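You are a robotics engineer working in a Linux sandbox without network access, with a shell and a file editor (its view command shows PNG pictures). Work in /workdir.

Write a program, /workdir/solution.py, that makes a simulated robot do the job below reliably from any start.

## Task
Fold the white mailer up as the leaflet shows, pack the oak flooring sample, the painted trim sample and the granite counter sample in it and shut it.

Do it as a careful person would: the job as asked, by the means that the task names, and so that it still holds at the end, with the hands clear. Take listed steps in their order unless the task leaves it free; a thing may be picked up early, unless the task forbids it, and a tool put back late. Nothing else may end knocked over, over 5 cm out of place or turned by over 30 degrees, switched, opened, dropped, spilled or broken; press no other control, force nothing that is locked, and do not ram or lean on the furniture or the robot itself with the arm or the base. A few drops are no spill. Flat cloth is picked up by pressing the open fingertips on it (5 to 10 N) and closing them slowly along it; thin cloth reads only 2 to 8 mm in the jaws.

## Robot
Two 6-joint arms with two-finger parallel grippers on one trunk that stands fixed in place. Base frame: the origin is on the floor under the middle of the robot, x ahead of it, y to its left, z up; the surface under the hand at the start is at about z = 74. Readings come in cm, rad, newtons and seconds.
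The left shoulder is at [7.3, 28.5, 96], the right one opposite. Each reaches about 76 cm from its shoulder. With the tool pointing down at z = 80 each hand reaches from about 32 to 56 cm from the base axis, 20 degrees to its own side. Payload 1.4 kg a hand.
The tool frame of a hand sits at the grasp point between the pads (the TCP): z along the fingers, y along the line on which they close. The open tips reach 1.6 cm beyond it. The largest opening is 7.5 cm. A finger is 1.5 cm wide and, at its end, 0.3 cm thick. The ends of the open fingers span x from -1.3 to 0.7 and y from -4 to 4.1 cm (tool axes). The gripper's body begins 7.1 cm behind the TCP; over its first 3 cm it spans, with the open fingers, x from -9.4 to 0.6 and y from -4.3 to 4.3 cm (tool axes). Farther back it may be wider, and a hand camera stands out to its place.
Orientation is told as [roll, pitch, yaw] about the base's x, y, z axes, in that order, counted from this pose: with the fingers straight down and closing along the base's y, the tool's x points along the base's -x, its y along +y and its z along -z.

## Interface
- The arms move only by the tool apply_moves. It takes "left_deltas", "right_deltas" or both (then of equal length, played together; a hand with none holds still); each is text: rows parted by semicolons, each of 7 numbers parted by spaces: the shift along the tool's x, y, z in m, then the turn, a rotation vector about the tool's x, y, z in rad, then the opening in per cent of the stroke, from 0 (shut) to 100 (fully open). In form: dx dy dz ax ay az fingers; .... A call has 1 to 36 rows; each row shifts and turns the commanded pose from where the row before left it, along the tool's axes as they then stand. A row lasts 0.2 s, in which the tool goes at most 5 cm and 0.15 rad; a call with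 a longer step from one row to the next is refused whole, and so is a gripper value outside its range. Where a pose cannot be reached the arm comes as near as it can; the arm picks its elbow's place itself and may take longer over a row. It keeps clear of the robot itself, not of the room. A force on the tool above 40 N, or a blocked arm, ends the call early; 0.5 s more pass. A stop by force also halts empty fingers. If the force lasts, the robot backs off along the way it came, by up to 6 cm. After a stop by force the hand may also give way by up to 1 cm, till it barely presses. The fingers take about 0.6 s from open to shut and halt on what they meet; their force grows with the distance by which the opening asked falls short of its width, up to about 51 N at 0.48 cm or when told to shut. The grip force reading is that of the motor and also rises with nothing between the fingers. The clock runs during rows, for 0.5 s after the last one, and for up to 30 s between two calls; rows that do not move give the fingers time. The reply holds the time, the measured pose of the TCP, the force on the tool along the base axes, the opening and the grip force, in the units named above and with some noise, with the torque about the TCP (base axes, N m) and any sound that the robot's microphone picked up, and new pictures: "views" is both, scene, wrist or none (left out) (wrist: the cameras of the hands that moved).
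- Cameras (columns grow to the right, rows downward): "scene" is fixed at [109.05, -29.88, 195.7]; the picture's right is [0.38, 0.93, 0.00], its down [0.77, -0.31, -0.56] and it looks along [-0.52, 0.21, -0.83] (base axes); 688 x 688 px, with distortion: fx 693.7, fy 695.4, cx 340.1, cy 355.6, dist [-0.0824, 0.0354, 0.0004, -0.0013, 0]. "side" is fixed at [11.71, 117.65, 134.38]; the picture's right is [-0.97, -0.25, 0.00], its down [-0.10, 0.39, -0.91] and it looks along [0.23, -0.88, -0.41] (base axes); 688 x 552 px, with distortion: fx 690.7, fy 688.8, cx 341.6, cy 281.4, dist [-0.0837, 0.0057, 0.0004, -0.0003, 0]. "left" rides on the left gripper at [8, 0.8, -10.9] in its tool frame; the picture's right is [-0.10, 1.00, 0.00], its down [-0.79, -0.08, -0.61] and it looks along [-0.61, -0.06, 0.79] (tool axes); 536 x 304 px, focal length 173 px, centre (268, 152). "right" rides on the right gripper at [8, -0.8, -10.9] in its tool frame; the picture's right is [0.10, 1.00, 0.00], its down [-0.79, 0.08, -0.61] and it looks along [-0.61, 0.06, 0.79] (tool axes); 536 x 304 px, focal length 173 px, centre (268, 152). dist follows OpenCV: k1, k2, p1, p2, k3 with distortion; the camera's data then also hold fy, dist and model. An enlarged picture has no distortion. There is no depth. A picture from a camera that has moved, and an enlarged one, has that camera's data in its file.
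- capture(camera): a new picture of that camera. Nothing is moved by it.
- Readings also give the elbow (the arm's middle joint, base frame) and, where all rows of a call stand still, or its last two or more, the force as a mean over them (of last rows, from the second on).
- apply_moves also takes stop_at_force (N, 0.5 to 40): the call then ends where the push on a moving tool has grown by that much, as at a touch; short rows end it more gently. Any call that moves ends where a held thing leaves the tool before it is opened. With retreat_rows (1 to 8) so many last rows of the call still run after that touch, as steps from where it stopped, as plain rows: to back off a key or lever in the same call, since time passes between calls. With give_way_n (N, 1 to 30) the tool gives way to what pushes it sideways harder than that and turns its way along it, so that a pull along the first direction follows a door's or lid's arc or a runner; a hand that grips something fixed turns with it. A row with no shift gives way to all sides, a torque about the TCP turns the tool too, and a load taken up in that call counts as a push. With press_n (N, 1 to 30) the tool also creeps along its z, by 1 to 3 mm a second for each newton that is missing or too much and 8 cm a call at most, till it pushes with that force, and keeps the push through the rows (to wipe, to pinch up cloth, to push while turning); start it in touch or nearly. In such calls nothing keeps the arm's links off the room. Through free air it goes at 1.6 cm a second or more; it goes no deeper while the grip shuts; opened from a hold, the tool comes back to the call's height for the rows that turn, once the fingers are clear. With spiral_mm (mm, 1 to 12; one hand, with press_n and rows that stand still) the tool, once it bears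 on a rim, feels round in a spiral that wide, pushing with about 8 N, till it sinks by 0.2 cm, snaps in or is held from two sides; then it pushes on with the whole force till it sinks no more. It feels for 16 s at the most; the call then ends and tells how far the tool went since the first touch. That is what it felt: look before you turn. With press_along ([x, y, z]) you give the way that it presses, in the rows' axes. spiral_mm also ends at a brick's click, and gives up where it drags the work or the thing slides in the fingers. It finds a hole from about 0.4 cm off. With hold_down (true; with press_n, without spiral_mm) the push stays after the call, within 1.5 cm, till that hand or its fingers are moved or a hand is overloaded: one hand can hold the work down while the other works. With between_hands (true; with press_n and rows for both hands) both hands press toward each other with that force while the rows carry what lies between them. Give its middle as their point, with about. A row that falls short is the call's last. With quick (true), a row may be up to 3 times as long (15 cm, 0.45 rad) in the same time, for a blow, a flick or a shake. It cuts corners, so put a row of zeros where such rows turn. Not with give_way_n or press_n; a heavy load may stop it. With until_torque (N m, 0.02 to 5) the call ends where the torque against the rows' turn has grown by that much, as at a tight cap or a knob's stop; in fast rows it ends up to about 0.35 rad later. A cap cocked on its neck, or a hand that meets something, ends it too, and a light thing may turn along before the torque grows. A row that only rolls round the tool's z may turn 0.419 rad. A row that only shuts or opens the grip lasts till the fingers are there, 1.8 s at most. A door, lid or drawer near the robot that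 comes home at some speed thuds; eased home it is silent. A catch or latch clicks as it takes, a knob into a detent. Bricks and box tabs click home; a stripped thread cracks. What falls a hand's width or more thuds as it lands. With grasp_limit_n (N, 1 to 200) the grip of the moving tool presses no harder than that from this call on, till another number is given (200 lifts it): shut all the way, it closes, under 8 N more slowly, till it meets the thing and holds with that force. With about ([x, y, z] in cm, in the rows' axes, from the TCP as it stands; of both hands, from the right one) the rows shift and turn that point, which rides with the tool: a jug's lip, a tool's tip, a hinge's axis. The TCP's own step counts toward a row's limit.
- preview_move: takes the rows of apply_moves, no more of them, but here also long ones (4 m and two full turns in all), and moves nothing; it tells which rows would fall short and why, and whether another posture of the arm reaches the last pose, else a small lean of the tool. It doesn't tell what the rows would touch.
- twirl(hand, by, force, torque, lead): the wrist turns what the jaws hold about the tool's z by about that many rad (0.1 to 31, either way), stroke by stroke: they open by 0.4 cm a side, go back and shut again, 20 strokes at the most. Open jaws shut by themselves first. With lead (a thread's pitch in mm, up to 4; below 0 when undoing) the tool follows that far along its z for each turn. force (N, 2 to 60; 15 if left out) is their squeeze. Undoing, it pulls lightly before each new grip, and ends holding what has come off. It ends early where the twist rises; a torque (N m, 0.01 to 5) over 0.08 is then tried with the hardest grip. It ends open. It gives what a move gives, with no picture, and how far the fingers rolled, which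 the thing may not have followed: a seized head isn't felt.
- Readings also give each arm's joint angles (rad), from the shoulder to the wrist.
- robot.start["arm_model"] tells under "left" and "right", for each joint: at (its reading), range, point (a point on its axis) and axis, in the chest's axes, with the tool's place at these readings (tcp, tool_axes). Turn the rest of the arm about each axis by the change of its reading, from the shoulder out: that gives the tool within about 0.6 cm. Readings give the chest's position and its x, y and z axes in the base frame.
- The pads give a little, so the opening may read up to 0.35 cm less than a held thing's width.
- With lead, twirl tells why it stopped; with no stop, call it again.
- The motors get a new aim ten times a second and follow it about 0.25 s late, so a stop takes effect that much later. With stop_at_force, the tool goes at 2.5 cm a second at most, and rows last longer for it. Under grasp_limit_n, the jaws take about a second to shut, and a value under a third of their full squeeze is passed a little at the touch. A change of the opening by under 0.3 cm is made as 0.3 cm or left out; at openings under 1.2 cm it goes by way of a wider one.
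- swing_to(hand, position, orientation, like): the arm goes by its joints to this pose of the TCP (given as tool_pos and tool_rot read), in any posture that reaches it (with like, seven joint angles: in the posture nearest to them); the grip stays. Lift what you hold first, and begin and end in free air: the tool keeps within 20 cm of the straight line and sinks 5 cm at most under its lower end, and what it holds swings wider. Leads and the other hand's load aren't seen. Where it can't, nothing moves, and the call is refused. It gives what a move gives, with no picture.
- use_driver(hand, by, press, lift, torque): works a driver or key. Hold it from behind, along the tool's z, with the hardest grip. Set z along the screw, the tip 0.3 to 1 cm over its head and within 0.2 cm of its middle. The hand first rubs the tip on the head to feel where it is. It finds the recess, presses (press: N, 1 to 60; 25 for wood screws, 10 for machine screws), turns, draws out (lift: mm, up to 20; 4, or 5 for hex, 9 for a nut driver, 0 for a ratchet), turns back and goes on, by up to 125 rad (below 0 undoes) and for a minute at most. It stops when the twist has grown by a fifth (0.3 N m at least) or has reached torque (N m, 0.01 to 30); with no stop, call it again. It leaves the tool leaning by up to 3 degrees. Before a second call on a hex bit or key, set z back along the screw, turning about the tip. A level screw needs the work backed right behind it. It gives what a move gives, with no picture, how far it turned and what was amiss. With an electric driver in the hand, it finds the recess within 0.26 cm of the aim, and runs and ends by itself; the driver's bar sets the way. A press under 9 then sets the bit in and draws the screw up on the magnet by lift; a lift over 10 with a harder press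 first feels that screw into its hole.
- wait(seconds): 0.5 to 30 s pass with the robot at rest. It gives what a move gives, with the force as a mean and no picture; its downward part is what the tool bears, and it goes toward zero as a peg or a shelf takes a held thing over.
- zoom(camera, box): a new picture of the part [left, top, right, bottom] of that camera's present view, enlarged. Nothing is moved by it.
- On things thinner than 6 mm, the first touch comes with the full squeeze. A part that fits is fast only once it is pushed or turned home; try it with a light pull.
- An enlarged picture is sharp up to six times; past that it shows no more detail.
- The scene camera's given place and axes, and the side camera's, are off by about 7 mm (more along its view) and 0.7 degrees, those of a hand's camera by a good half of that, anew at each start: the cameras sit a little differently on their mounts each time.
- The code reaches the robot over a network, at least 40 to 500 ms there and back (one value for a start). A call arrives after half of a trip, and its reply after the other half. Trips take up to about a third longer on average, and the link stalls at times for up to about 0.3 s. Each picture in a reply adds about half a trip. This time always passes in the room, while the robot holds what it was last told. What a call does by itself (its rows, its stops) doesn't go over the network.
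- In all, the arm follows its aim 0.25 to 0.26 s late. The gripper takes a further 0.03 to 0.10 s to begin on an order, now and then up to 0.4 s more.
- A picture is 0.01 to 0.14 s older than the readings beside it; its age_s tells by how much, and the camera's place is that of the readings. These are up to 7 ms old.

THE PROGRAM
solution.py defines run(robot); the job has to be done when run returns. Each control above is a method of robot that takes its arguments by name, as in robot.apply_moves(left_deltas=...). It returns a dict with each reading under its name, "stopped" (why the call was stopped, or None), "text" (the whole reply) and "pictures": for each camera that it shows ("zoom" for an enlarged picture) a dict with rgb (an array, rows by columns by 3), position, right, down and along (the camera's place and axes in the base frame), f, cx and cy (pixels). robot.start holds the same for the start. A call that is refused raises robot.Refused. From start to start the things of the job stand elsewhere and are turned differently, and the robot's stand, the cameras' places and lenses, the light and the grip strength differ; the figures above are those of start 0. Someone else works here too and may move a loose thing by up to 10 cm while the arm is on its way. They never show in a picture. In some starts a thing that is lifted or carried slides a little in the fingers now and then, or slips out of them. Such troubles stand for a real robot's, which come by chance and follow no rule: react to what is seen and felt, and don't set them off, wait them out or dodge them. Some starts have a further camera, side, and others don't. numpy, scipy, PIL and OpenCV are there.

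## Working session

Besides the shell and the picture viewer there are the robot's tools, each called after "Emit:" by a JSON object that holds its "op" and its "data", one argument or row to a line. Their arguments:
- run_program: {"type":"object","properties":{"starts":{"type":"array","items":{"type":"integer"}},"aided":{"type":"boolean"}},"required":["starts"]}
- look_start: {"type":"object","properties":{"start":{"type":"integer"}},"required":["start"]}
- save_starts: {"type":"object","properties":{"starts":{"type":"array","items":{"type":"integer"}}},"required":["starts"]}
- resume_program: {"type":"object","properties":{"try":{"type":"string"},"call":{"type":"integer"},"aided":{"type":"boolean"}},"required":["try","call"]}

Start 0 reads:
t: 0.0
left_tool_pos: [27.16, 0.25, 95.15]
left_tool_rot: [0.014, 0.003, -0.004]
left_force: [-0.6, 0.1, -0.2]
left_wrist_torque: [-0.03, 0.01, -0.04]
left_gripper_width: 7.49
left_gripper_force: 0.1
left_joint angles: [0.864, 0.485, 0.0, 1.333, 1.335, 1.578, 0.86]
left_elbow: [15.29, 19.12, 119.28]
right_tool_pos: [26.9, -28.76, 100.76]
right_tool_rot: [0.009, 0.002, 0.0]
right_force: [0.8, 0.1, 0.0]
right_wrist_torque: [0.01, -0.01, 0.0]
right_gripper_width: 7.49
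right_gripper_force: 0.0
right_joint angles: [0.042, -0.066, 0.0, 1.78, 1.429, 1.562, 0.042]
right_elbow: [6.3, -30.01, 122.32]
chest position: [-0.01, -0.01, 95.99]
chest axes: [[1.0, 0.0004, 0.0], [-0.0004, 1.0, 0.0], [0.0, 0.0, 1.0]]
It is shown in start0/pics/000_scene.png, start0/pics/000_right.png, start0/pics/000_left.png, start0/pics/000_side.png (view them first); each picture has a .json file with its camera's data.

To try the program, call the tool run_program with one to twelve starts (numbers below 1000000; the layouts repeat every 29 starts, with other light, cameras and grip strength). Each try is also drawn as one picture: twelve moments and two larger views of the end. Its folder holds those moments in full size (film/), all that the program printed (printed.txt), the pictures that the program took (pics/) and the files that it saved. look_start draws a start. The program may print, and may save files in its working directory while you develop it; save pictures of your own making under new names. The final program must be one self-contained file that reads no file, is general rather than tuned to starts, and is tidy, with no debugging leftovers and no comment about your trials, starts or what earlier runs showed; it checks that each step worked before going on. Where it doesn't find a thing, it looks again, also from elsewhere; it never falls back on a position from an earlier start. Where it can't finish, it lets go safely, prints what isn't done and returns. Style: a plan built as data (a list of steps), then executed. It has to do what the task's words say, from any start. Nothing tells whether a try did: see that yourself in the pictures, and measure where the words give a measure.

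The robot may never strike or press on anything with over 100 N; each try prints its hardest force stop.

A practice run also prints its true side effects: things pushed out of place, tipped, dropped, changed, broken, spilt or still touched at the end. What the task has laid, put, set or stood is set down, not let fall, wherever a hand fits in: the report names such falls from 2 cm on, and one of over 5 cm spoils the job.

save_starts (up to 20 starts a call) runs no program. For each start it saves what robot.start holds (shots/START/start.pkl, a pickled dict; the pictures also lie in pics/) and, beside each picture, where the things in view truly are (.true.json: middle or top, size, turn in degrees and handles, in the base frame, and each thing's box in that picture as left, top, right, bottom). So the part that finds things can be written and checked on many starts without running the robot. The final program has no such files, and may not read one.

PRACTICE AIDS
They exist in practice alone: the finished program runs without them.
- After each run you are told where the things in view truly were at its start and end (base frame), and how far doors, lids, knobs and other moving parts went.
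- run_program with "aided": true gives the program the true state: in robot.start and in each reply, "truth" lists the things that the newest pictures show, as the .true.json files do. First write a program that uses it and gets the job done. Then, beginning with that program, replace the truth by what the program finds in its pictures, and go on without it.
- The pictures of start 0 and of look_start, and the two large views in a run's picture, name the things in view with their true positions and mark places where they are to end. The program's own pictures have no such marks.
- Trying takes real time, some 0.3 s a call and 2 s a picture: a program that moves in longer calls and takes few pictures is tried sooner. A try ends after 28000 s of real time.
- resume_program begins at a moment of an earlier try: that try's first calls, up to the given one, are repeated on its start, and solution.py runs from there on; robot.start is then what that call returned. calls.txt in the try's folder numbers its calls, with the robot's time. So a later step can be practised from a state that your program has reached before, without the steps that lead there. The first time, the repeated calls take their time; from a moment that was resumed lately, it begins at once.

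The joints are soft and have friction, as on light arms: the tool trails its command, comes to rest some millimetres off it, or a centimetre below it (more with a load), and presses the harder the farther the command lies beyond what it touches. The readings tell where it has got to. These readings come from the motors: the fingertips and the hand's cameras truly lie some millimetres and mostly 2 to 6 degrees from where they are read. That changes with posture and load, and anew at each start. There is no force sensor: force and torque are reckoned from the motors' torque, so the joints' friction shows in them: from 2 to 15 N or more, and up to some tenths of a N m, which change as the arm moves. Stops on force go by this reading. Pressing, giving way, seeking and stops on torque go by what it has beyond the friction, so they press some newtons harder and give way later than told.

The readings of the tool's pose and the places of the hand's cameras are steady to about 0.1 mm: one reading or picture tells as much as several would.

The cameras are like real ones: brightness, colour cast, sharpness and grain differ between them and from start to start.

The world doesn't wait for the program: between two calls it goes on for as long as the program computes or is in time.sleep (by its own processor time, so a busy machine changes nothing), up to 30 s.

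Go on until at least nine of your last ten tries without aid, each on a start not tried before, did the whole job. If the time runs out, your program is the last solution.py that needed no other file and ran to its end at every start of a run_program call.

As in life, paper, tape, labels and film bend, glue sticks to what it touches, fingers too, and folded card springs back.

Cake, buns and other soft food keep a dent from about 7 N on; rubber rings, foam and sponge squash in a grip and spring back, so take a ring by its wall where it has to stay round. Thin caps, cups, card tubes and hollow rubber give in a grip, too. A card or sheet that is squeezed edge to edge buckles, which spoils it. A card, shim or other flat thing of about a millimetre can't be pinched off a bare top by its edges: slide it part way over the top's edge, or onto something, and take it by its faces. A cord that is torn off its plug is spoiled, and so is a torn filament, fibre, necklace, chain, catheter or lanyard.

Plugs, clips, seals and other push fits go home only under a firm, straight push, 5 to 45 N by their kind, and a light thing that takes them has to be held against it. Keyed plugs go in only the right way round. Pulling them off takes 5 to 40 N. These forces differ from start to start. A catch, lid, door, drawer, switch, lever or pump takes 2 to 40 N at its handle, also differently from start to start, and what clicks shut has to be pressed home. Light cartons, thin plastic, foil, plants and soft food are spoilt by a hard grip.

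```bash
cd /workdir; ls -laR . | head -50; cat start0/pics/*.json; nproc; free -g; python3 -V
```

```text
.:
total 16
drwxr-xr-x  4 agent agent 4096 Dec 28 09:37 .
drwxr-xr-x 22 root  root  4096 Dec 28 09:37 ..
drwxr-xr-x  2 agent agent 4096 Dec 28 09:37 pics
drwxr-xr-x  3 agent agent 4096 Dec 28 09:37 start0

./pics:
total 8
drwxr-xr-x 2 agent agent 4096 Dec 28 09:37 .
drwxr-xr-x 4 agent agent 4096 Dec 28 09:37 ..

./start0:
total 12
drwxr-xr-x 3 agent agent 4096 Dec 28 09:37 .
drwxr-xr-x 4 agent agent 4096 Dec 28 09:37 ..
drwxr-xr-x 2 agent agent 4096 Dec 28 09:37 pics

./start0/pics:
total 1812
drwxr-xr-x 2 agent agent   4096 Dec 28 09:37 .
drwxr-xr-x 3 agent agent   4096 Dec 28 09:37 ..
-rw-r--r-- 1 agent agent    196 Jan  1  1970 000_left.json
-rw-r--r-- 1 agent agent 298253 Jan  1  1970 000_left.png
-rw-r--r-- 1 agent agent    196 Jan  1  1970 000_right.json
-rw-r--r-- 1 agent agent 232566 Jan  1  1970 000_right.png
-rw-r--r-- 1 agent agent    274 Jan  1  1970 000_scene.json
-rw-r--r-- 1 agent agent 754527 Jan  1  1970 000_scene.png
-rw-r--r-- 1 agent agent    277 Jan  1  1970 000_side.json
-rw-r--r-- 1 agent agent 538882 Jan  1  1970 000_side.png
{"position": [19.22, 0.96, 106.09], "right": [0.0997, 0.9949, 0.0137], "down": [0.7884, -0.0873, 0.6091], "along": [0.6072, -0.0498, -0.7931], "f": 172.9, "cx": 268.0, "cy": 152.0, "age_s": 0.124}{"position": [19.0, -29.68, 111.63], "right": [-0.0989, 0.9951, 0.0093], "down": [0.7876, 0.0725, 0.6119], "along": [0.6082, 0.0679, -0.7909], "f": 172.9, "cx": 268.0, "cy": 152.0, "age_s": 0.098}{"position": [109.05, -29.88, 195.7], "right": [0.3783, 0.9257, 0.0], "down": [0.7655, -0.3129, -0.5623], "along": [-0.5205, 0.2127, -0.827], "f": 693.7, "cx": 340.1, "cy": 355.6, "fy": 695.4, "dist": [-0.0824, 0.0354, 0.0004, -0.0013,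 0], "model": "radial", "age_s": 0.112}{"position": [11.71, 117.65, 134.38], "right": [-0.9674, -0.2532, 0.0], "down": [-0.1029, 0.3932, -0.9137], "along": [0.2314, -0.8839, -0.4064], "f": 690.7, "cx": 341.6, "cy": 281.4, "fy": 688.8, "dist": [-0.0837, 0.0057, 0.0004, -0.0003, 0], "model": "radial", "age_s": 0.104}2
               total        used        free      shared  buff/cache   available
Mem:               3           0           3           0           0           3
Swap:              0           0           0
Python 3.13.15
```

View /workdir/start0/pics/000_scene.png

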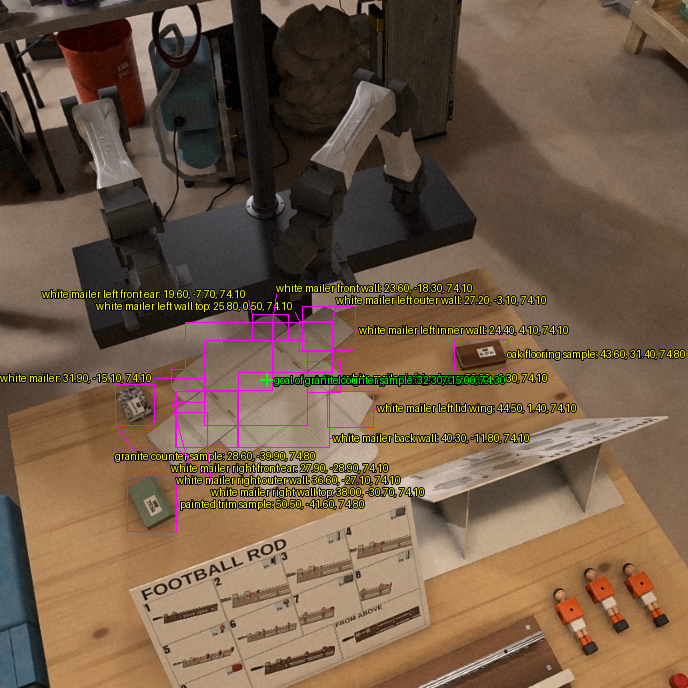

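View /workdir/start0/pics/000_side.png

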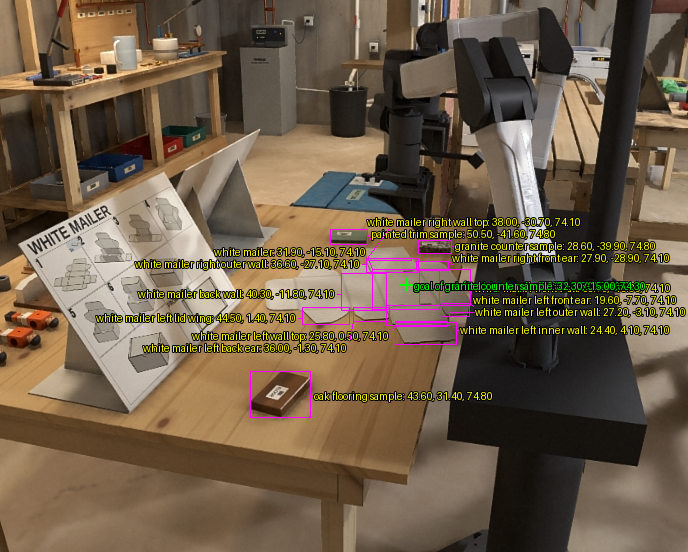

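View /workdir/start0/pics/000_left.png

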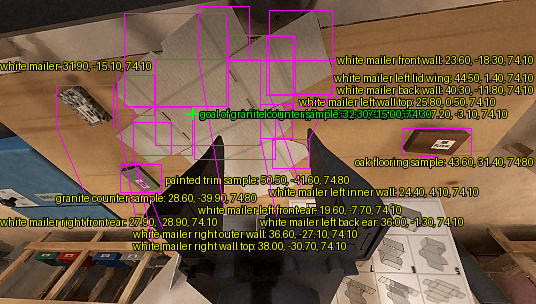

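View /workdir/start0/pics/000_right.png

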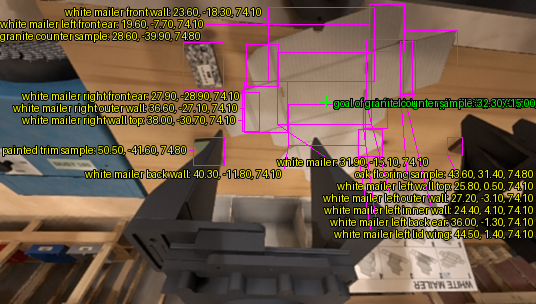

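Emit:
{"op": "save_starts", "data": {
  "starts": [0,1,2,3,4,5,6,7,8,9,10,11,12,13,14]
}}

```text
shots/0: start.pkl, pics/000_scene.true.json, pics/000_right.true.json, pics/000_left.true.json, pics/000_side.true.json
shots/1: start.pkl, pics/000_scene.true.json, pics/000_right.true.json, pics/000_left.true.json, pics/000_side.true.json
shots/2: start.pkl, pics/000_scene.true.json, pics/000_right.true.json, pics/000_left.true.json, pics/000_side.true.json
shots/3: start.pkl, pics/000_scene.true.json, pics/000_right.true.json, pics/000_left.true.json, pics/000_side.true.json
shots/4: start.pkl, pics/000_scene.true.json, pics/000_right.true.json, pics/000_left.true.json, pics/000_side.true.json
shots/5: start.pkl, pics/000_scene.true.json, pics/000_right.true.json, pics/000_left.true.json, pics/000_side.true.json
shots/6: start.pkl, pics/000_scene.true.json, pics/000_right.true.json, pics/000_left.true.json, pics/000_side.true.json
shots/7: start.pkl, pics/000_scene.true.json, pics/000_right.true.json, pics/000_left.true.json, pics/000_side.true.json
shots/8: start.pkl, pics/000_scene.true.json, pics/000_right.true.json, pics/000_left.true.json, pics/000_side.true.json
shots/9: start.pkl, pics/000_scene.true.json, pics/000_right.true.json, pics/000_left.true.json, pics/000_side.true.json
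shots/10: start.pkl, pics/000_scene.true.json, pics/000_right.true.json, pics/000_left.true.json, pics/000_side.true.json
shots/11: start.pkl, pics/000_scene.true.json, pics/000_right.true.json, pics/000_left.true.json, pics/000_side.true.json
shots/12: start.pkl, pics/000_scene.true.json, pics/000_right.true.json, pics/000_left.true.json, pics/000_side.true.json
shots/13: start.pkl, pics/000_scene.true.json, pics/000_right.true.json, pics/000_left.true.json, pics/000_side.true.json
shots/14: start.pkl, pics/000_scene.true.json, pics/000_right.true.json, pics/000_left.true.json, pics/000_side.true.json
```

Emit:
{"op": "save_starts", "data": {
  "starts": [15,16,17,18,19,20,21,22,23,24,25,26,27,28,29,30]
}}

```text
shots/15: start.pkl, pics/000_scene.true.json, pics/000_right.true.json, pics/000_left.true.json, pics/000_side.true.json
shots/16: start.pkl, pics/000_scene.true.json, pics/000_right.true.json, pics/000_left.true.json, pics/000_side.true.json
shots/17: start.pkl, pics/000_scene.true.json, pics/000_right.true.json, pics/000_left.true.json, pics/000_side.true.json
shots/18: start.pkl, pics/000_scene.true.json, pics/000_right.true.json, pics/000_left.true.json, pics/000_side.true.json
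shots/19: start.pkl, pics/000_scene.true.json, pics/000_right.true.json, pics/000_left.true.json, pics/000_side.true.json
shots/20: start.pkl, pics/000_scene.true.json, pics/000_right.true.json, pics/000_left.true.json, pics/000_side.true.json
shots/21: start.pkl, pics/000_scene.true.json, pics/000_right.true.json, pics/000_left.true.json, pics/000_side.true.json
shots/22: start.pkl, pics/000_scene.true.json, pics/000_right.true.json, pics/000_left.true.json, pics/000_side.true.json
shots/23: start.pkl, pics/000_scene.true.json, pics/000_right.true.json, pics/000_left.true.json, pics/000_side.true.json
shots/24: start.pkl, pics/000_scene.true.json, pics/000_right.true.json, pics/000_left.true.json, pics/000_side.true.json
shots/25: start.pkl, pics/000_scene.true.json, pics/000_right.true.json, pics/000_left.true.json, pics/000_side.true.json
shots/26: start.pkl, pics/000_scene.true.json, pics/000_right.true.json, pics/000_left.true.json, pics/000_side.true.json
shots/27: start.pkl, pics/000_scene.true.json, pics/000_right.true.json, pics/000_left.true.json, pics/000_side.true.json
shots/28: start.pkl, pics/000_scene.true.json, pics/000_right.true.json, pics/000_left.true.json, pics/000_side.true.json
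shots/29: start.pkl, pics/000_scene.true.json, pics/000_right.true.json, pics/000_left.true.json, pics/000_side.true.json
shots/30: start.pkl, pics/000_scene.true.json, pics/000_right.true.json, pics/000_left.true.json, pics/000_side.true.json
```

```bash
cd /workdir; ls shots/0 shots/0/pics; python3 -c "
import pickle,json
d=pickle.load(open('shots/0/start.pkl','rb'))
for k,v in d.items():
    if k=='pictures':
        for c,p in v.items(): print(c,{a:(b if a!='rgb' else b.shape) for a,b in p.items()})
    else: print(k,':',v)
"; python3 -c "
import json
for t in json.load(open('/workdir/shots/0/pics/000_scene.true.json')): print(t)
"; pip list 2>/dev/null
```

```text
shots/0:
pics
start.pkl

shots/0/pics:
000_left.json
000_left.png
000_left.true.json
000_right.json
000_right.png
000_right.true.json
000_scene.json
000_scene.png
000_scene.true.json
000_side.json
000_side.png
000_side.true.json
stopped : None
text : t: 0.0
left_tool_pos: [27.16, 0.25, 95.15]
left_tool_rot: [0.014, 0.003, -0.004]
left_force: [-0.6, 0.1, -0.2]
left_wrist_torque: [-0.03, 0.01, -0.04]
left_gripper_width: 7.49
left_gripper_force: 0.1
left_joint angles: [0.864, 0.485, 0.0, 1.333, 1.335, 1.578, 0.86]
left_elbow: [15.29, 19.12, 119.28]
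right_tool_pos: [26.9, -28.76, 100.76]
right_tool_rot: [0.009, 0.002, 0.0]
right_force: [0.8, 0.1, 0.0]
right_wrist_torque: [0.01, -0.01, 0.0]
right_gripper_width: 7.49
right_gripper_force: 0.0
right_joint angles: [0.042, -0.066, 0.0, 1.78, 1.429, 1.562, 0.042]
right_elbow: [6.3, -30.01, 122.32]
chest position: [-0.01, -0.01, 95.99]
chest axes: [[1.0, 0.0004, 0.0], [-0.0004, 1.0, 0.0], [0.0, 0.0, 1.0]]
t : 0.0
left_tool_pos : [27.16, 0.25, 95.15]
left_tool_rot : [0.014, 0.003, -0.004]
left_force : [-0.6, 0.1, -0.2]
left_wrist_torque : [-0.03, 0.01, -0.04]
left_gripper_width : 7.49
left_gripper_force : 0.1
left_joint angles : [0.864, 0.485, 0.0, 1.333, 1.335, 1.578, 0.86]
left_elbow : [15.29, 19.12, 119.28]
right_tool_pos : [26.9, -28.76, 100.76]
right_tool_rot : [0.009, 0.002, 0.0]
right_force : [0.8, 0.1, 0.0]
right_wrist_torque : [0.01, -0.01, 0.0]
right_gripper_width : 7.49
right_gripper_force : 0.0
right_joint angles : [0.042, -0.066, 0.0, 1.78, 1.429, 1.562, 0.042]
right_elbow : [6.3, -30.01, 122.32]
chest position : [-0.01, -0.01, 95.99]
chest axes : [[1.0, 0.0004, 0.0], [-0.0004, 1.0, 0.0], [0.0, 0.0, 1.0]]
scene {'position': array([109.05, -29.88, 195.7 ]), 'right': array([0.3783, 0.9257, 0.    ]), 'down': array([ 0.7655, -0.3129, -0.5623]), 'along': array([-0.5205,  0.2127, -0.827 ]), 'f': 693.7, 'cx': 340.1, 'cy': 355.6, 'fy': 695.4, 'dist': array([-0.0824,  0.0354,  0.0004, -0.0013,  0.    ]), 'model': 'radial', 'age_s': 0.112, 'rgb': (688, 688, 3)}
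right {'position': array([ 19.  , -29.68, 111.63]), 'right': array([-0.0989,  0.9951,  0.0093]), 'down': array([0.7876, 0.0725, 0.6119]), 'along': array([ 0.6082,  0.0679, -0.7909]), 'f': 172.9, 'cx': 268.0, 'cy': 152.0, 'age_s': 0.098, 'rgb': (304, 536, 3)}
left {'position': array([ 19.22,   0.96, 106.09]), 'right': array([0.0997, 0.9949, 0.0137]), 'down': array([ 0.7884, -0.0873,  0.6091]), 'along': array([ 0.6072, -0.0498, -0.7931]), 'f': 172.9, 'cx': 268.0, 'cy': 152.0, 'age_s': 0.124, 'rgb': (304, 536, 3)}
side {'position': array([ 11.71, 117.65, 134.38]), 'right': array([-0.9674, -0.2532,  0.    ]), 'down': array([-0.1029,  0.3932, -0.9137]), 'along': array([ 0.2314, -0.8839, -0.4064]), 'f': 690.7, 'cx': 341.6, 'cy': 281.4, 'fy': 688.8, 'dist': array([-0.0837,  0.0057,  0.0004, -0.0003,  0.    ]), 'model': 'radial', 'age_s': 0.104, 'rgb': (552, 688, 3)}
arm_model : {'left': {'at': [0.86411, 0.48555, 0.0, 1.33273, 1.33553, 1.5776, 0.8601], 'range': [[-2.58309, 3.01942], [-1.53589, 2.05949], [0.0, 0.0], [0.03491, 3.05433], [-1.53589, 1.53589], [0.03491, 3.10669], [-2.05949, 2.05949]], 'point': [[6.0, 30.0, -4.09], [7.3, 28.48, 0.0], [7.3, 28.48, 0.0], [15.3, 19.11, 23.35], [31.68, -0.08, 23.17], [34.18, -3.01, 15.72], [31.61, 0.04, 12.24]], 'axis': [[0.0, 0.0, -1.0], [0.7605, 0.6493, 0.0], [0.0, 0.0, 0.0], [0.7605, 0.6493, 0.0], [0.7605, 0.6493, 0.0], [0.6493, -0.7605, -0.0121], [0.0027, -0.0136, 0.9999]], 'slides': [False, False, False, False, False, False, False], 'tcp': [27.17, 0.24, -0.85], 'tool_axes': [[-1.0, 0.0039, 0.0027], [0.004, 0.9999, 0.0136], [-0.0027, 0.0136, -0.9999]]}, 'right': {'at': [0.04259, -0.06667, 0.0, 1.78058, 1.42908, 1.56207, 0.04276], 'range': [[-2.58309, 3.01942], [-1.53589, 2.05949], [0.0, 0.0], [0.03491, 3.05433], [-1.53589, 1.53589], [0.03491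, 3.10669], [-2.05949, 2.05949]], 'point': [[6.0, -30.0, -4.09], [8.0, -29.91, 0.0], [8.0, -29.91, 0.0], [6.24, -29.99, 26.34], [31.32, -28.92, 28.79], [35.26, -28.75, 21.38], [31.31, -28.89, 17.86]], 'axis': [[0.0, 0.0, 1.0], [-0.0427, 0.9991, 0.0], [0.0, 0.0, 0.0], [-0.0427, 0.9991, 0.0], [-0.0427, 0.9991, 0.0], [-0.9991, -0.0427, 0.0013], [-0.0016, 0.0087, -1.0]], 'slides': [False, False, False, False, False, False, False], 'tcp': [26.88, -28.77, 4.77], 'tool_axes': [[-1.0, 0.0, 0.0016], [0.0, 1.0, 0.0087], [-0.0016, 0.0087, -1.0]]}}
time_s
things
```

```bash
cd /workdir; python3 -c "
import json
for t in json.load(open('/workdir/shots/0/pics/000_scene.true.json'))['things']: print(t)
"; python3 -c "
import numpy, scipy, cv2, PIL
print(numpy.__version__, scipy.__version__, cv2.__version__, PIL.__version__)
import pkgutil
print([m.name for m in pkgutil.iter_modules() if 'site-packages' in str(m.module_finder)])"; which gcc g++ cc
```

```text
{'name': 'white mailer', 'centre': [31.9, -15.1, 74.1], 'size': [18.6, 10.8, 0.3], 'yaw': -69.0, 'tilt': 0, 'foot_top_z': [74.0, 74.3], 'box': [204, 340, 307, 425]}
{'name': 'oak flooring sample', 'centre': [43.6, 31.4, 74.8], 'size': [10.0, 5.4, 1.6], 'yaw': 80.0, 'tilt': 0, 'foot_top_z': [74.0, 75.6], 'box': [454, 339, 507, 371]}
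{'name': 'white mailer inside', 'top': [32.3, -15.0, 74.3], 'size': [14.2, 8.1], 'yaw': -69.0}
{'name': 'painted trim sample', 'centre': [50.5, -41.6, 74.8], 'size': [9.0, 5.4, 1.6], 'yaw': 10.0, 'tilt': 0, 'foot_top_z': [74.0, 75.6], 'box': [127, 475, 176, 531]}
{'name': 'granite counter sample', 'centre': [28.6, -39.9, 74.8], 'size': [7.6, 5.0, 1.6], 'yaw': 11.0, 'tilt': 0, 'foot_top_z': [74.0, 75.6], 'box': [115, 384, 154, 425]}
{'name': 'white mailer left wall top', 'centre': [25.8, 0.5, 74.1], 'moves': 'turns', 'axis': [0.93, 0.36, 0.0], 'pivot': [25.9, 0.2, 74.1], 'now': 0.0, 'shut_open': [90.0, 0.0], 'box': [299, 321, 333, 351]}
{'name': 'white mailer left outer wall', 'centre': [27.2, -3.1, 74.1], 'moves': 'turns', 'axis': [0.93, 0.36, 0.0], 'pivot': [28.5, -6.4, 74.1], 'now': -0.0, 'shut_open': [90.0, 0.0], 'box': [273, 322, 332, 372]}
{'name': 'white mailer left inner wall', 'centre': [24.4, 4.1, 74.1], 'handles': [[23.4, 6.6, 74.1]], 'moves': 'turns', 'axis': [0.93, 0.36, 0.0], 'pivot': [25.7, 0.8, 74.1], 'now': 0.0, 'shut_open': [90.0, 0.0], 'box': [302, 306, 355, 350]}
{'name': 'white mailer left front ear', 'centre': [19.6, -7.7, 74.1], 'handles': [[19.3, -5.9, 74.1]], 'moves': 'turns', 'axis': [0.93, 0.36, 0.0], 'pivot': [20.2, -10.0, 74.1], 'now': -0.0, 'shut_open': [90.0, 0.0], 'box': [252, 314, 288, 340]}
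{'name': 'white mailer left back ear', 'centre': [36.0, -1.3, 74.1], 'handles': [[35.0, 0.3, 74.1]], 'moves': 'turns', 'axis': [0.93, 0.36, 0.0], 'pivot': [37.0, -3.4, 74.1], 'now': 0.0, 'shut_open': [90.0, 0.0], 'box': [307, 361, 340, 392]}
{'name': 'white mailer right front ear', 'centre': [27.9, -28.9, 74.1], 'handles': [[28.9, -30.4, 74.1]], 'moves': 'turns', 'axis': [-0.93, -0.36, 0.0], 'pivot': [26.8, -26.8, 74.1], 'now': -0.0, 'shut_open': [90.0, 0.0], 'box': [171, 369, 205, 402]}
{'name': 'white mailer front wall', 'centre': [23.6, -18.3, 74.1], 'moves': 'turns', 'axis': [-0.36, 0.93, 0.0], 'pivot': [26.9, -17.1, 74.1], 'now': -0.0, 'shut_open': [90.0, 0.0], 'box': [185, 322, 272, 390]}
{'name': 'white mailer back wall', 'centre': [40.3, -11.8, 74.1], 'moves': 'turns', 'axis': [0.36, -0.93, 0.0], 'pivot': [36.9, -13.1, 74.1], 'now': -0.0, 'shut_open': [90.0, 0.0], 'box': [238, 372, 329, 447]}
{'name': 'white mailer left lid wing', 'centre': [44.5, 1.4, 74.1], 'handles': [[44.4, 4.4, 74.1]], 'moves': 'turns', 'axis': [0.93, 0.36, 0.0], 'pivot': [45.3, -1.1, 74.1], 'now': 0.0, 'shut_open': [90.0, 0.0], 'box': [327, 391, 373, 427]}
{'name': 'white mailer right outer wall', 'centre': [36.6, -27.1, 74.1], 'moves': 'turns', 'axis': [-0.93, -0.36, 0.0], 'pivot': [35.3, -23.8, 74.1], 'now': -0.0, 'shut_open': [90.0, 0.0], 'box': [176, 391, 237, 447]}
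{'name': 'white mailer right wall top', 'centre': [38.0, -30.7, 74.1], 'moves': 'turns', 'axis': [-0.93, -0.36, 0.0], 'pivot': [37.9, -30.4, 74.1], 'now': 0.0, 'shut_open': [90.0, 0.0], 'box': [175, 412, 207, 447]}
2.3.5 1.16.1 4.12.0 12.3.0
['OpenGL', 'PIL', 'absl', 'etils', 'fsspec', 'glfw', 'importlib_resources', 'mujoco', 'numpy', 'scipy', 'typing_extensions', 'zipp']which: no gcc in (/usr/local/sbin:/usr/local/bin:/usr/sbin:/usr/bin:/sbin:/bin)
which: no g++ in (/usr/local/sbin:/usr/local/bin:/usr/sbin:/usr/bin:/sbin:/bin)
which: no cc in (/usr/local/sbin:/usr/local/bin:/usr/sbin:/usr/bin:/sbin:/bin)
```

View /workdir/shots/0/pics/000_scene.png

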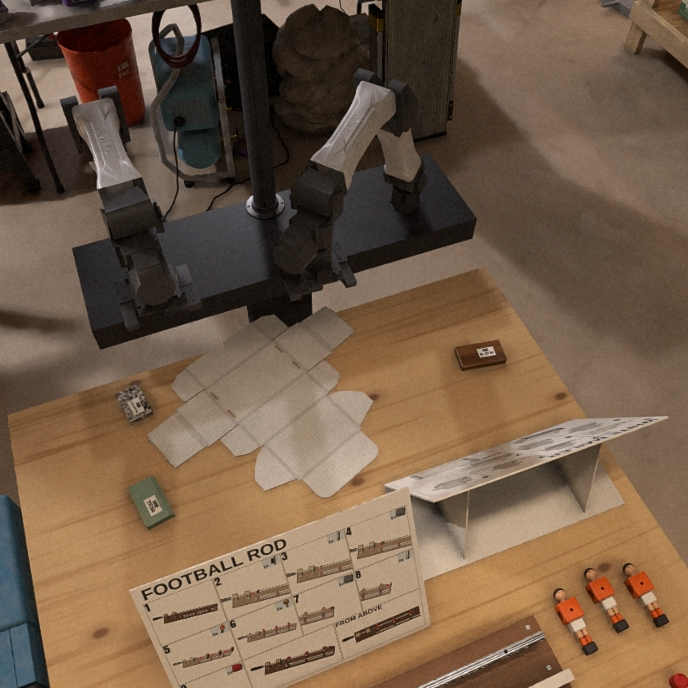

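```bash
cd /workdir; python3 -c "
import cv2,numpy as np
for g in range(3):
    ims=[]
    for s in range(g*12,min(31,g*12+12)):
        im=cv2.imread(f'shots/{s}/pics/000_scene.png'); im=cv2.resize(im,(480,480),interpolation=cv2.INTER_AREA); cv2.putText(im,str(s),(5,25),0,0.9,(0,255,255),2); ims.append(im)
    while len(ims)%4: ims.append(np.zeros_like(ims[0]))
    cv2.imwrite(f'pics/m{g}.png',np.vstack([np.hstack(ims[i:i+4]) for i in range(0,len(ims),4)]))
"
python3 -c "
import json,pickle
for s in range(31):
    T={}
    for c in ['scene','left','right','side']:
        try:
            for t in json.load(open(f'/workdir/shots/{s}/pics/000_{c}.true.json'))['things']: T[t['name']]=t
        except FileNotFoundError: pass
    d=pickle.load(open(f'shots/{s}/start.pkl','rb'))
    print(s,list(d['pictures']),d['pictures']['scene']['position'],d['left_tool_pos'],d['right_tool_pos'],d['chest position'] if 'chest position' in d else '')
    for n,t in T.items():
        if 'size' in t: print('    ',n,t.get('centre',t.get('top')),t['size'],t['yaw'])
"
```

```text
0 ['scene', 'right', 'left', 'side'] [109.05 -29.88 195.7 ] [27.16, 0.25, 95.15] [26.9, -28.76, 100.76] [-0.01, -0.01, 95.99]
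     white mailer [31.9, -15.1, 74.1] [18.6, 10.8, 0.3] -69.0
     oak flooring sample [43.6, 31.4, 74.8] [10.0, 5.4, 1.6] 80.0
     white mailer inside [32.3, -15.0, 74.3] [14.2, 8.1] -69.0
     painted trim sample [50.5, -41.6, 74.8] [9.0, 5.4, 1.6] 10.0
     granite counter sample [28.6, -39.9, 74.8] [7.6, 5.0, 1.6] 11.0
1 ['scene', 'right', 'left', 'side'] [ 93.11 -43.75 151.88] [26.95, 4.18, 95.21] [34.71, -33.0, 95.15] [-0.0, 0.02, 95.99]
     white mailer [27.4, -9.0, 74.1] [18.6, 10.8, 0.3] -66.0
     oak flooring sample [46.3, 24.0, 74.8] [10.0, 5.4, 1.6] -123.0
     white mailer inside [27.7, -8.8, 74.3] [14.2, 8.1] -66.0
     painted trim sample [50.2, -25.7, 74.8] [9.0, 5.4, 1.6] -15.0
     granite counter sample [32.2, -36.4, 74.8] [7.6, 5.0, 1.6] 12.0
2 ['scene', 'right', 'left', 'side'] [ 84.09 -33.21 167.53] [27.3, 1.94, 95.16] [27.62, -28.11, 102.44] [-0.03, -0.02, 96.01]
     white mailer [28.7, -6.6, 74.1] [18.6, 10.8, 0.3] -86.0
     oak flooring sample [36.5, 26.0, 74.8] [10.0, 5.4, 1.6] -110.0
     white mailer inside [29.1, -6.6, 74.3] [14.2, 8.1] -86.0
     painted trim sample [53.7, -32.1, 74.8] [9.0, 5.4, 1.6] 125.0
     granite counter sample [46.9, -44.0, 74.8] [7.6, 5.0, 1.6] -121.0
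3 ['scene', 'right', 'left', 'side'] [ 20.38  84.9  143.64] [31.2, 11.8, 98.48] [35.13, -18.1, 95.13] [0.01, -0.02, 96.0]
     white mailer [29.7, 3.5, 74.1] [18.6, 10.8, 0.3] -92.0
     oak flooring sample [41.1, 31.3, 74.8] [10.0, 5.4, 1.6] -123.0
     white mailer inside [30.1, 3.4, 74.3] [14.2, 8.1] -92.0
     painted trim sample [37.7, -40.0, 74.8] [9.0, 5.4, 1.6] -87.0
     granite counter sample [48.5, -20.7, 74.8] [7.6, 5.0, 1.6] 174.0
4 ['scene', 'right', 'left', 'side'] [ -1.09 103.11 153.16] [27.17, 0.2, 95.22] [31.49, -31.65, 102.54] [0.01, -0.0, 96.01]
     white mailer [31.4, -7.4, 74.1] [18.6, 10.8, 0.3] -97.0
     oak flooring sample [32.7, 26.5, 74.8] [10.0, 5.4, 1.6] -154.0
     white mailer inside [31.8, -7.4, 74.3] [14.2, 8.1] -97.0
     painted trim sample [50.1, -46.2, 74.8] [9.0, 5.4, 1.6] -136.0
     granite counter sample [27.5, -42.5, 74.8] [7.6, 5.0, 1.6] 122.0
5 ['scene', 'right', 'left', 'side'] [ -8.96 105.96 153.91] [26.86, 4.9, 95.23] [35.81, -23.47, 95.11] [0.0, -0.01, 96.01]
     white mailer [41.1, -4.9, 74.1] [18.6, 10.8, 0.3] -109.0
     oak flooring sample [59.5, 29.6, 74.8] [10.0, 5.4, 1.6] 101.0
     white mailer inside [41.5, -5.0, 74.3] [14.2, 8.1] -109.0
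     painted trim sample [56.8, -31.6, 74.8] [9.0, 5.4, 1.6] 44.0
     granite counter sample [40.5, -33.6, 74.8] [7.6, 5.0, 1.6] 28.0
6 ['scene', 'right', 'left', 'side'] [ 36.07  72.15 157.47] [32.31, 8.0, 95.21] [32.07, -23.04, 98.9] [0.0, -0.01, 96.02]
     white mailer [46.6, -1.5, 74.1] [18.6, 10.8, 0.3] -125.0
     oak flooring sample [53.6, 33.5, 74.8] [10.0, 5.4, 1.6] -72.0
     white mailer inside [46.9, -1.7, 74.3] [14.2, 8.1] -125.0
     painted trim sample [53.8, -38.3, 74.8] [9.0, 5.4, 1.6] 93.0
     granite counter sample [33.0, -34.3, 74.8] [7.6, 5.0, 1.6] -163.0
7 ['scene', 'right', 'left', 'side'] [ 21.8   78.46 145.65] [27.42, 1.11, 95.21] [34.36, -28.76, 98.45] [0.01, 0.0, 96.02]
     white mailer [36.2, -7.3, 74.1] [18.6, 10.8, 0.3] -95.0
     oak flooring sample [52.5, 18.7, 74.8] [10.0, 5.4, 1.6] -169.0
     white mailer inside [36.6, -7.4, 74.3] [14.2, 8.1] -95.0
     painted trim sample [49.7, -33.7, 74.8] [9.0, 5.4, 1.6] -134.0
     granite counter sample [33.1, -37.6, 74.8] [7.6, 5.0, 1.6] 133.0
8 ['scene', 'right', 'left', 'side'] [ 79.92 -38.2  168.04] [26.77, 5.35, 95.21] [28.72, -16.99, 100.45] [0.0, -0.03, 96.03]
     white mailer [27.7, 2.4, 74.1] [18.6, 10.8, 0.3] -118.0
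     oak flooring sample [26.4, 42.6, 74.8] [10.0, 5.4, 1.6] 142.0
     white mailer inside [28.1, 2.2, 74.3] [14.2, 8.1] -118.0
     painted trim sample [42.1, -40.4, 74.8] [9.0, 5.4, 1.6] -79.0
     granite counter sample [26.7, -29.1, 74.8] [7.6, 5.0, 1.6] 31.0
9 ['scene', 'right', 'left', 'side'] [  2.17 106.12 168.18] [30.92, 12.79, 97.44] [33.38, -21.41, 95.14] [0.0, 0.02, 96.0]
     white mailer [42.3, -3.1, 74.1] [18.6, 10.8, 0.3] -82.0
     oak flooring sample [51.6, 42.6, 74.8] [10.0, 5.4, 1.6] 155.0
     white mailer inside [42.7, -3.1, 74.3] [14.2, 8.1] -82.0
     painted trim sample [63.4, -22.9, 74.8] [9.0, 5.4, 1.6] -78.0
     granite counter sample [66.3, -35.2, 74.8] [7.6, 5.0, 1.6] -69.0
10 ['scene', 'right', 'left', 'side'] [ 31.49  77.59 136.99] [27.37, 2.2, 98.77] [30.88, -35.99, 98.08] [0.01, 0.01, 96.0]
     white mailer [38.4, -13.7, 74.1] [18.6, 10.8, 0.3] -88.0
     oak flooring sample [52.5, 15.6, 74.8] [10.0, 5.4, 1.6] -79.0
     white mailer inside [38.8, -13.7, 74.3] [14.2, 8.1] -88.0
     painted trim sample [54.6, -34.8, 74.8] [9.0, 5.4, 1.6] -42.0
     granite counter sample [47.5, -46.1, 74.8] [7.6, 5.0, 1.6] 2.0
11 ['scene', 'right', 'left', 'side'] [ 33.17 107.91 166.28] [31.19, 12.01, 98.94] [24.45, -48.4, 99.28] [0.01, -0.01, 95.99]
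     white mailer [42.4, -3.4, 74.1] [18.6, 10.8, 0.3] -101.0
     oak flooring sample [57.6, 37.0, 74.8] [10.0, 5.4, 1.6] -24.0
     white mailer inside [42.8, -3.5, 74.3] [14.2, 8.1] -101.0
     painted trim sample [72.6, -24.2, 74.8] [9.0, 5.4, 1.6] 117.0
     granite counter sample [46.4, -35.6, 74.8] [7.6, 5.0, 1.6] -72.0
12 ['scene', 'right', 'left', 'side'] [ 24.86  50.89 172.04] [32.19, 8.8, 95.19] [34.56, -19.18, 95.14] [-0.01, -0.01, 96.01]
     white mailer [43.0, -4.9, 74.1] [18.6, 10.8, 0.3] -72.0
     oak flooring sample [50.7, 34.4, 74.8] [10.0, 5.4, 1.6] -176.0
     white mailer inside [43.4, -4.8, 74.3] [14.2, 8.1] -72.0
     painted trim sample [67.7, -20.8, 74.8] [9.0, 5.4, 1.6] 141.0
     granite counter sample [55.3, -44.1, 74.8] [7.6, 5.0, 1.6] -49.0
13 ['scene', 'right', 'left', 'side'] [-17.45 103.61 153.94] [26.76, 5.31, 95.31] [34.25, -24.46, 95.25] [0.02, -0.0, 95.99]
     white mailer [39.1, -1.0, 74.1] [18.6, 10.8, 0.3] -127.0
     oak flooring sample [34.0, 29.0, 74.8] [10.0, 5.4, 1.6] 166.0
     white mailer inside [39.4, -1.3, 74.3] [14.2, 8.1] -127.0
     painted trim sample [47.8, -38.5, 74.8] [9.0, 5.4, 1.6] 176.0
     granite counter sample [30.4, -37.1, 74.8] [7.6, 5.0, 1.6] 25.0
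14 ['scene', 'right', 'left', 'side'] [ -1.17 103.3  177.32] [29.56, 15.74, 99.51] [28.47, -42.93, 94.94] [-0.01, -0.01, 96.01]
     white mailer [41.3, 10.7, 74.1] [18.6, 10.8, 0.3] -101.0
     oak flooring sample [39.4, 47.0, 74.8] [10.0, 5.4, 1.6] 150.0
     white mailer inside [41.7, 10.6, 74.3] [14.2, 8.1] -101.0
     painted trim sample [64.0, -12.5, 74.8] [9.0, 5.4, 1.6] -4.0
     granite counter sample [44.6, -21.1, 74.8] [7.6, 5.0, 1.6] 40.0
15 ['scene', 'right', 'left', 'side'] [ 30.25  78.81 148.85] [27.43, -1.42, 95.26] [31.22, -24.16, 100.54] [-0.0, -0.01, 96.02]
     white mailer [27.5, -10.3, 74.2] [18.6, 10.8, 0.3] -116.0
     oak flooring sample [33.6, 34.5, 74.8] [10.0, 5.4, 1.6] 88.0
     white mailer inside [27.9, -10.5, 74.3] [14.2, 8.1] -116.0
     painted trim sample [46.0, -38.3, 74.8] [9.0, 5.4, 1.6] -61.0
     granite counter sample [26.5, -33.5, 74.8] [7.6, 5.0, 1.6] 166.0
16 ['scene', 'right', 'left', 'side'] [ -0.32 141.3  181.74] [32.18, 8.77, 95.23] [30.79, -12.97, 99.64] [0.0, -0.0, 96.0]
     white mailer [44.5, 0.8, 74.1] [18.6, 10.8, 0.3] -103.0
     oak flooring sample [55.9, 37.4, 74.8] [10.0, 5.4, 1.6] -149.0
     white mailer inside [44.9, 0.7, 74.3] [14.2, 8.1] -103.0
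     painted trim sample [55.5, -35.0, 74.8] [9.0, 5.4, 1.6] 136.0
     granite counter sample [68.4, -23.4, 74.8] [7.6, 5.0, 1.6] 175.0
17 ['scene', 'right', 'left', 'side'] [ 24.61  51.61 172.24] [26.58, 5.97, 98.39] [28.42, -57.12, 95.32] [-0.0, 0.01, 96.0]
     white mailer [42.9, -3.2, 74.1] [18.6, 10.8, 0.3] -88.0
     oak flooring sample [37.0, 31.7, 74.8] [10.0, 5.4, 1.6] -17.0
     white mailer inside [43.3, -3.2, 74.3] [14.2, 8.1] -88.0
     painted trim sample [42.6, -41.2, 74.8] [9.0, 5.4, 1.6] -92.0
     granite counter sample [56.5, -27.8, 74.8] [7.6, 5.0, 1.6] -4.0
18 ['scene', 'right', 'left', 'side'] [ 23.19  55.01 163.7 ] [27.35, 1.38, 95.22] [31.03, -28.75, 95.15] [0.02, -0.0, 96.01]
     white mailer [44.2, -13.9, 74.1] [18.6, 10.8, 0.3] -96.0
     oak flooring sample [46.8, 24.6, 74.8] [10.0, 5.4, 1.6] 150.0
     white mailer inside [44.6, -13.9, 74.3] [14.2, 8.1] -96.0
     painted trim sample [60.8, -42.1, 74.8] [9.0, 5.4, 1.6] -74.0
     granite counter sample [48.0, -50.6, 74.8] [7.6, 5.0, 1.6] -129.0
19 ['scene', 'right', 'left', 'side'] [ 67.2   36.41 166.57] [27.58, -1.82, 94.77] [15.71, -54.22, 100.49] [0.0, -0.0, 95.99]
     white mailer [36.2, -24.5, 74.1] [18.6, 10.8, 0.3] -137.0
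     oak flooring sample [70.8, -20.5, 74.8] [10.0, 5.4, 1.6] -148.0
     white mailer inside [36.5, -24.8, 74.3] [14.2, 8.1] -137.0
     painted trim sample [38.5, -55.9, 74.8] [9.0, 5.4, 1.6] -26.0
     granite counter sample [8.7, -46.8, 74.8] [7.6, 5.0, 1.6] -77.0
20 ['scene', 'right', 'left', 'side'] [ 29.09  81.23 153.56] [29.0, 16.56, 100.96] [27.92, -44.15, 101.59] [-0.0, -0.02, 95.99]
     white mailer [46.0, 8.7, 74.1] [18.6, 10.8, 0.3] -79.0
     oak flooring sample [53.7, 46.9, 74.8] [10.0, 5.4, 1.6] -120.0
     white mailer inside [46.4, 8.7, 74.3] [14.2, 8.1] -79.0
     painted trim sample [68.8, -13.9, 74.8] [9.0, 5.4, 1.6] -134.0
     granite counter sample [50.2, -25.3, 74.8] [7.6, 5.0, 1.6] 18.0
21 ['scene', 'right', 'left', 'side'] [ 14.15 111.96 154.42] [25.43, 9.77, 100.65] [30.84, -12.99, 97.56] [0.01, 0.01, 96.02]
     white mailer [42.6, -1.4, 74.1] [18.6, 10.8, 0.3] -94.0
     oak flooring sample [46.6, 39.7, 74.8] [10.0, 5.4, 1.6] 104.0
     white mailer inside [43.0, -1.4, 74.3] [14.2, 8.1] -94.0
     painted trim sample [31.9, -20.6, 74.8] [9.0, 5.4, 1.6] 79.0
     granite counter sample [52.0, -38.4, 74.8] [7.6, 5.0, 1.6] 33.0
22 ['scene', 'right', 'left', 'side'] [ 33.89  90.8  137.59] [30.77, 13.1, 98.5] [31.58, -10.69, 95.15] [-0.0, -0.01, 96.01]
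     white mailer [42.2, 9.3, 74.1] [18.6, 10.8, 0.3] -109.0
     oak flooring sample [45.5, 39.2, 74.8] [10.0, 5.4, 1.6] -1.0
     white mailer inside [42.6, 9.2, 74.3] [14.2, 8.1] -109.0
     painted trim sample [53.0, -21.1, 74.8] [9.0, 5.4, 1.6] -130.0
     granite counter sample [40.0, -25.9, 74.8] [7.6, 5.0, 1.6] -8.0
23 ['scene', 'right', 'left', 'side'] [ 35.12  75.53 149.56] [32.23, 8.48, 95.21] [33.55, -20.97, 98.13] [-0.0, 0.0, 96.01]
     white mailer [42.8, -4.4, 74.1] [18.6, 10.8, 0.3] -107.0
     oak flooring sample [56.8, 27.3, 74.8] [10.0, 5.4, 1.6] -64.0
     white mailer inside [43.2, -4.5, 74.3] [14.2, 8.1] -107.0
     painted trim sample [67.8, -27.9, 74.8] [9.0, 5.4, 1.6] -32.0
     granite counter sample [55.2, -40.2, 74.8] [7.6, 5.0, 1.6] 133.0
24 ['scene', 'right', 'left', 'side'] [  9.84  87.07 141.38] [25.58, 9.57, 102.03] [30.25, -14.09, 98.06] [-0.02, 0.02, 96.0]
     white mailer [41.0, 3.7, 74.1] [18.6, 10.8, 0.3] -91.0
     oak flooring sample [59.3, 35.6, 74.8] [10.0, 5.4, 1.6] -178.0
     white mailer inside [41.4, 3.7, 74.3] [14.2, 8.1] -91.0
     painted trim sample [62.5, -27.6, 74.8] [9.0, 5.4, 1.6] 48.0
     granite counter sample [37.4, -31.6, 74.8] [7.6, 5.0, 1.6] -91.0
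25 ['scene', 'right', 'left', 'side'] [ 23.34  83.68 146.98] [31.2, 11.78, 95.23] [26.17, -46.06, 98.59] [0.0, -0.01, 95.99]
     white mailer [39.4, 3.9, 74.1] [18.6, 10.8, 0.3] -99.0
     oak flooring sample [41.2, 39.4, 74.8] [10.0, 5.4, 1.6] 143.0
     white mailer inside [39.8, 3.9, 74.3] [14.2, 8.1] -99.0
     painted trim sample [52.7, -32.2, 74.8] [9.0, 5.4, 1.6] 8.0
     granite counter sample [55.7, -18.2, 74.8] [7.6, 5.0, 1.6] 105.0
26 ['scene', 'right', 'left', 'side'] [ -2.69 107.03 162.54] [28.63, 17.14, 99.67] [31.16, -12.35, 95.15] [0.0, -0.01, 95.98]
     white mailer [38.7, 8.5, 74.1] [18.6, 10.8, 0.3] -105.0
     oak flooring sample [39.5, 41.3, 74.8] [10.0, 5.4, 1.6] -145.0
     white mailer inside [39.1, 8.4, 74.3] [14.2, 8.1] -105.0
     painted trim sample [46.5, -34.6, 74.8] [9.0, 5.4, 1.6] -25.0
     granite counter sample [49.1, -20.1, 74.8] [7.6, 5.0, 1.6] 134.0
27 ['scene', 'right', 'left', 'side'] [ 25.66  87.38 146.79] [30.7, 13.09, 95.17] [36.41, -16.45, 95.12] [0.01, 0.0, 96.0]
     white mailer [33.1, 4.4, 74.1] [18.6, 10.8, 0.3] -80.0
     oak flooring sample [48.4, 39.4, 74.8] [10.0, 5.4, 1.6] -161.0
     white mailer inside [33.5, 4.5, 74.3] [14.2, 8.1] -80.0
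     painted trim sample [50.5, -36.0, 74.8] [9.0, 5.4, 1.6] 41.0
     granite counter sample [52.5, -16.5, 74.8] [7.6, 5.0, 1.6] -8.0
28 ['scene', 'right', 'left', 'side'] [-11.76  94.92 156.22] [27.39, 1.84, 95.21] [37.75, -25.73, 95.13] [-0.0, -0.03, 96.01]
     white mailer [34.7, -6.1, 74.1] [18.6, 10.8, 0.3] -115.0
     oak flooring sample [43.5, 27.8, 74.8] [10.0, 5.4, 1.6] -19.0
     white mailer inside [35.1, -6.2, 74.3] [14.2, 8.1] -115.0
     painted trim sample [48.1, -52.7, 74.8] [9.0, 5.4, 1.6] -165.0
     granite counter sample [55.3, -31.8, 74.8] [7.6, 5.0, 1.6] 76.0
29 ['scene', 'right', 'left', 'side'] [ 91.04 -19.04 167.21] [26.91, 2.98, 95.41] [32.48, -34.38, 95.15] [0.0, 0.01, 95.99]
     white mailer [31.9, -15.1, 74.1] [18.6, 10.8, 0.3] -69.0
     oak flooring sample [43.6, 31.4, 74.8] [10.0, 5.4, 1.6] 80.0
     white mailer inside [32.3, -15.0, 74.3] [14.2, 8.1] -69.0
     painted trim sample [50.5, -41.7, 74.8] [9.0, 5.4, 1.6] 10.0
     granite counter sample [28.6, -39.9, 74.8] [7.6, 5.0, 1.6] 11.0
30 ['scene', 'right', 'left', 'side'] [ 25.72  78.75 154.74] [27.45, 0.63, 95.21] [30.28, -25.41, 95.17] [0.0, -0.0, 95.98]
     white mailer [27.4, -9.0, 74.1] [18.6, 10.8, 0.3] -66.0
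     oak flooring sample [46.3, 24.0, 74.8] [10.0, 5.4, 1.6] -123.0
     white mailer inside [27.7, -8.8, 74.3] [14.2, 8.1] -66.0
     painted trim sample [50.2, -25.7, 74.8] [9.0, 5.4, 1.6] -15.0
     granite counter sample [32.2, -36.4, 74.8] [7.6, 5.0, 1.6] 12.0
```

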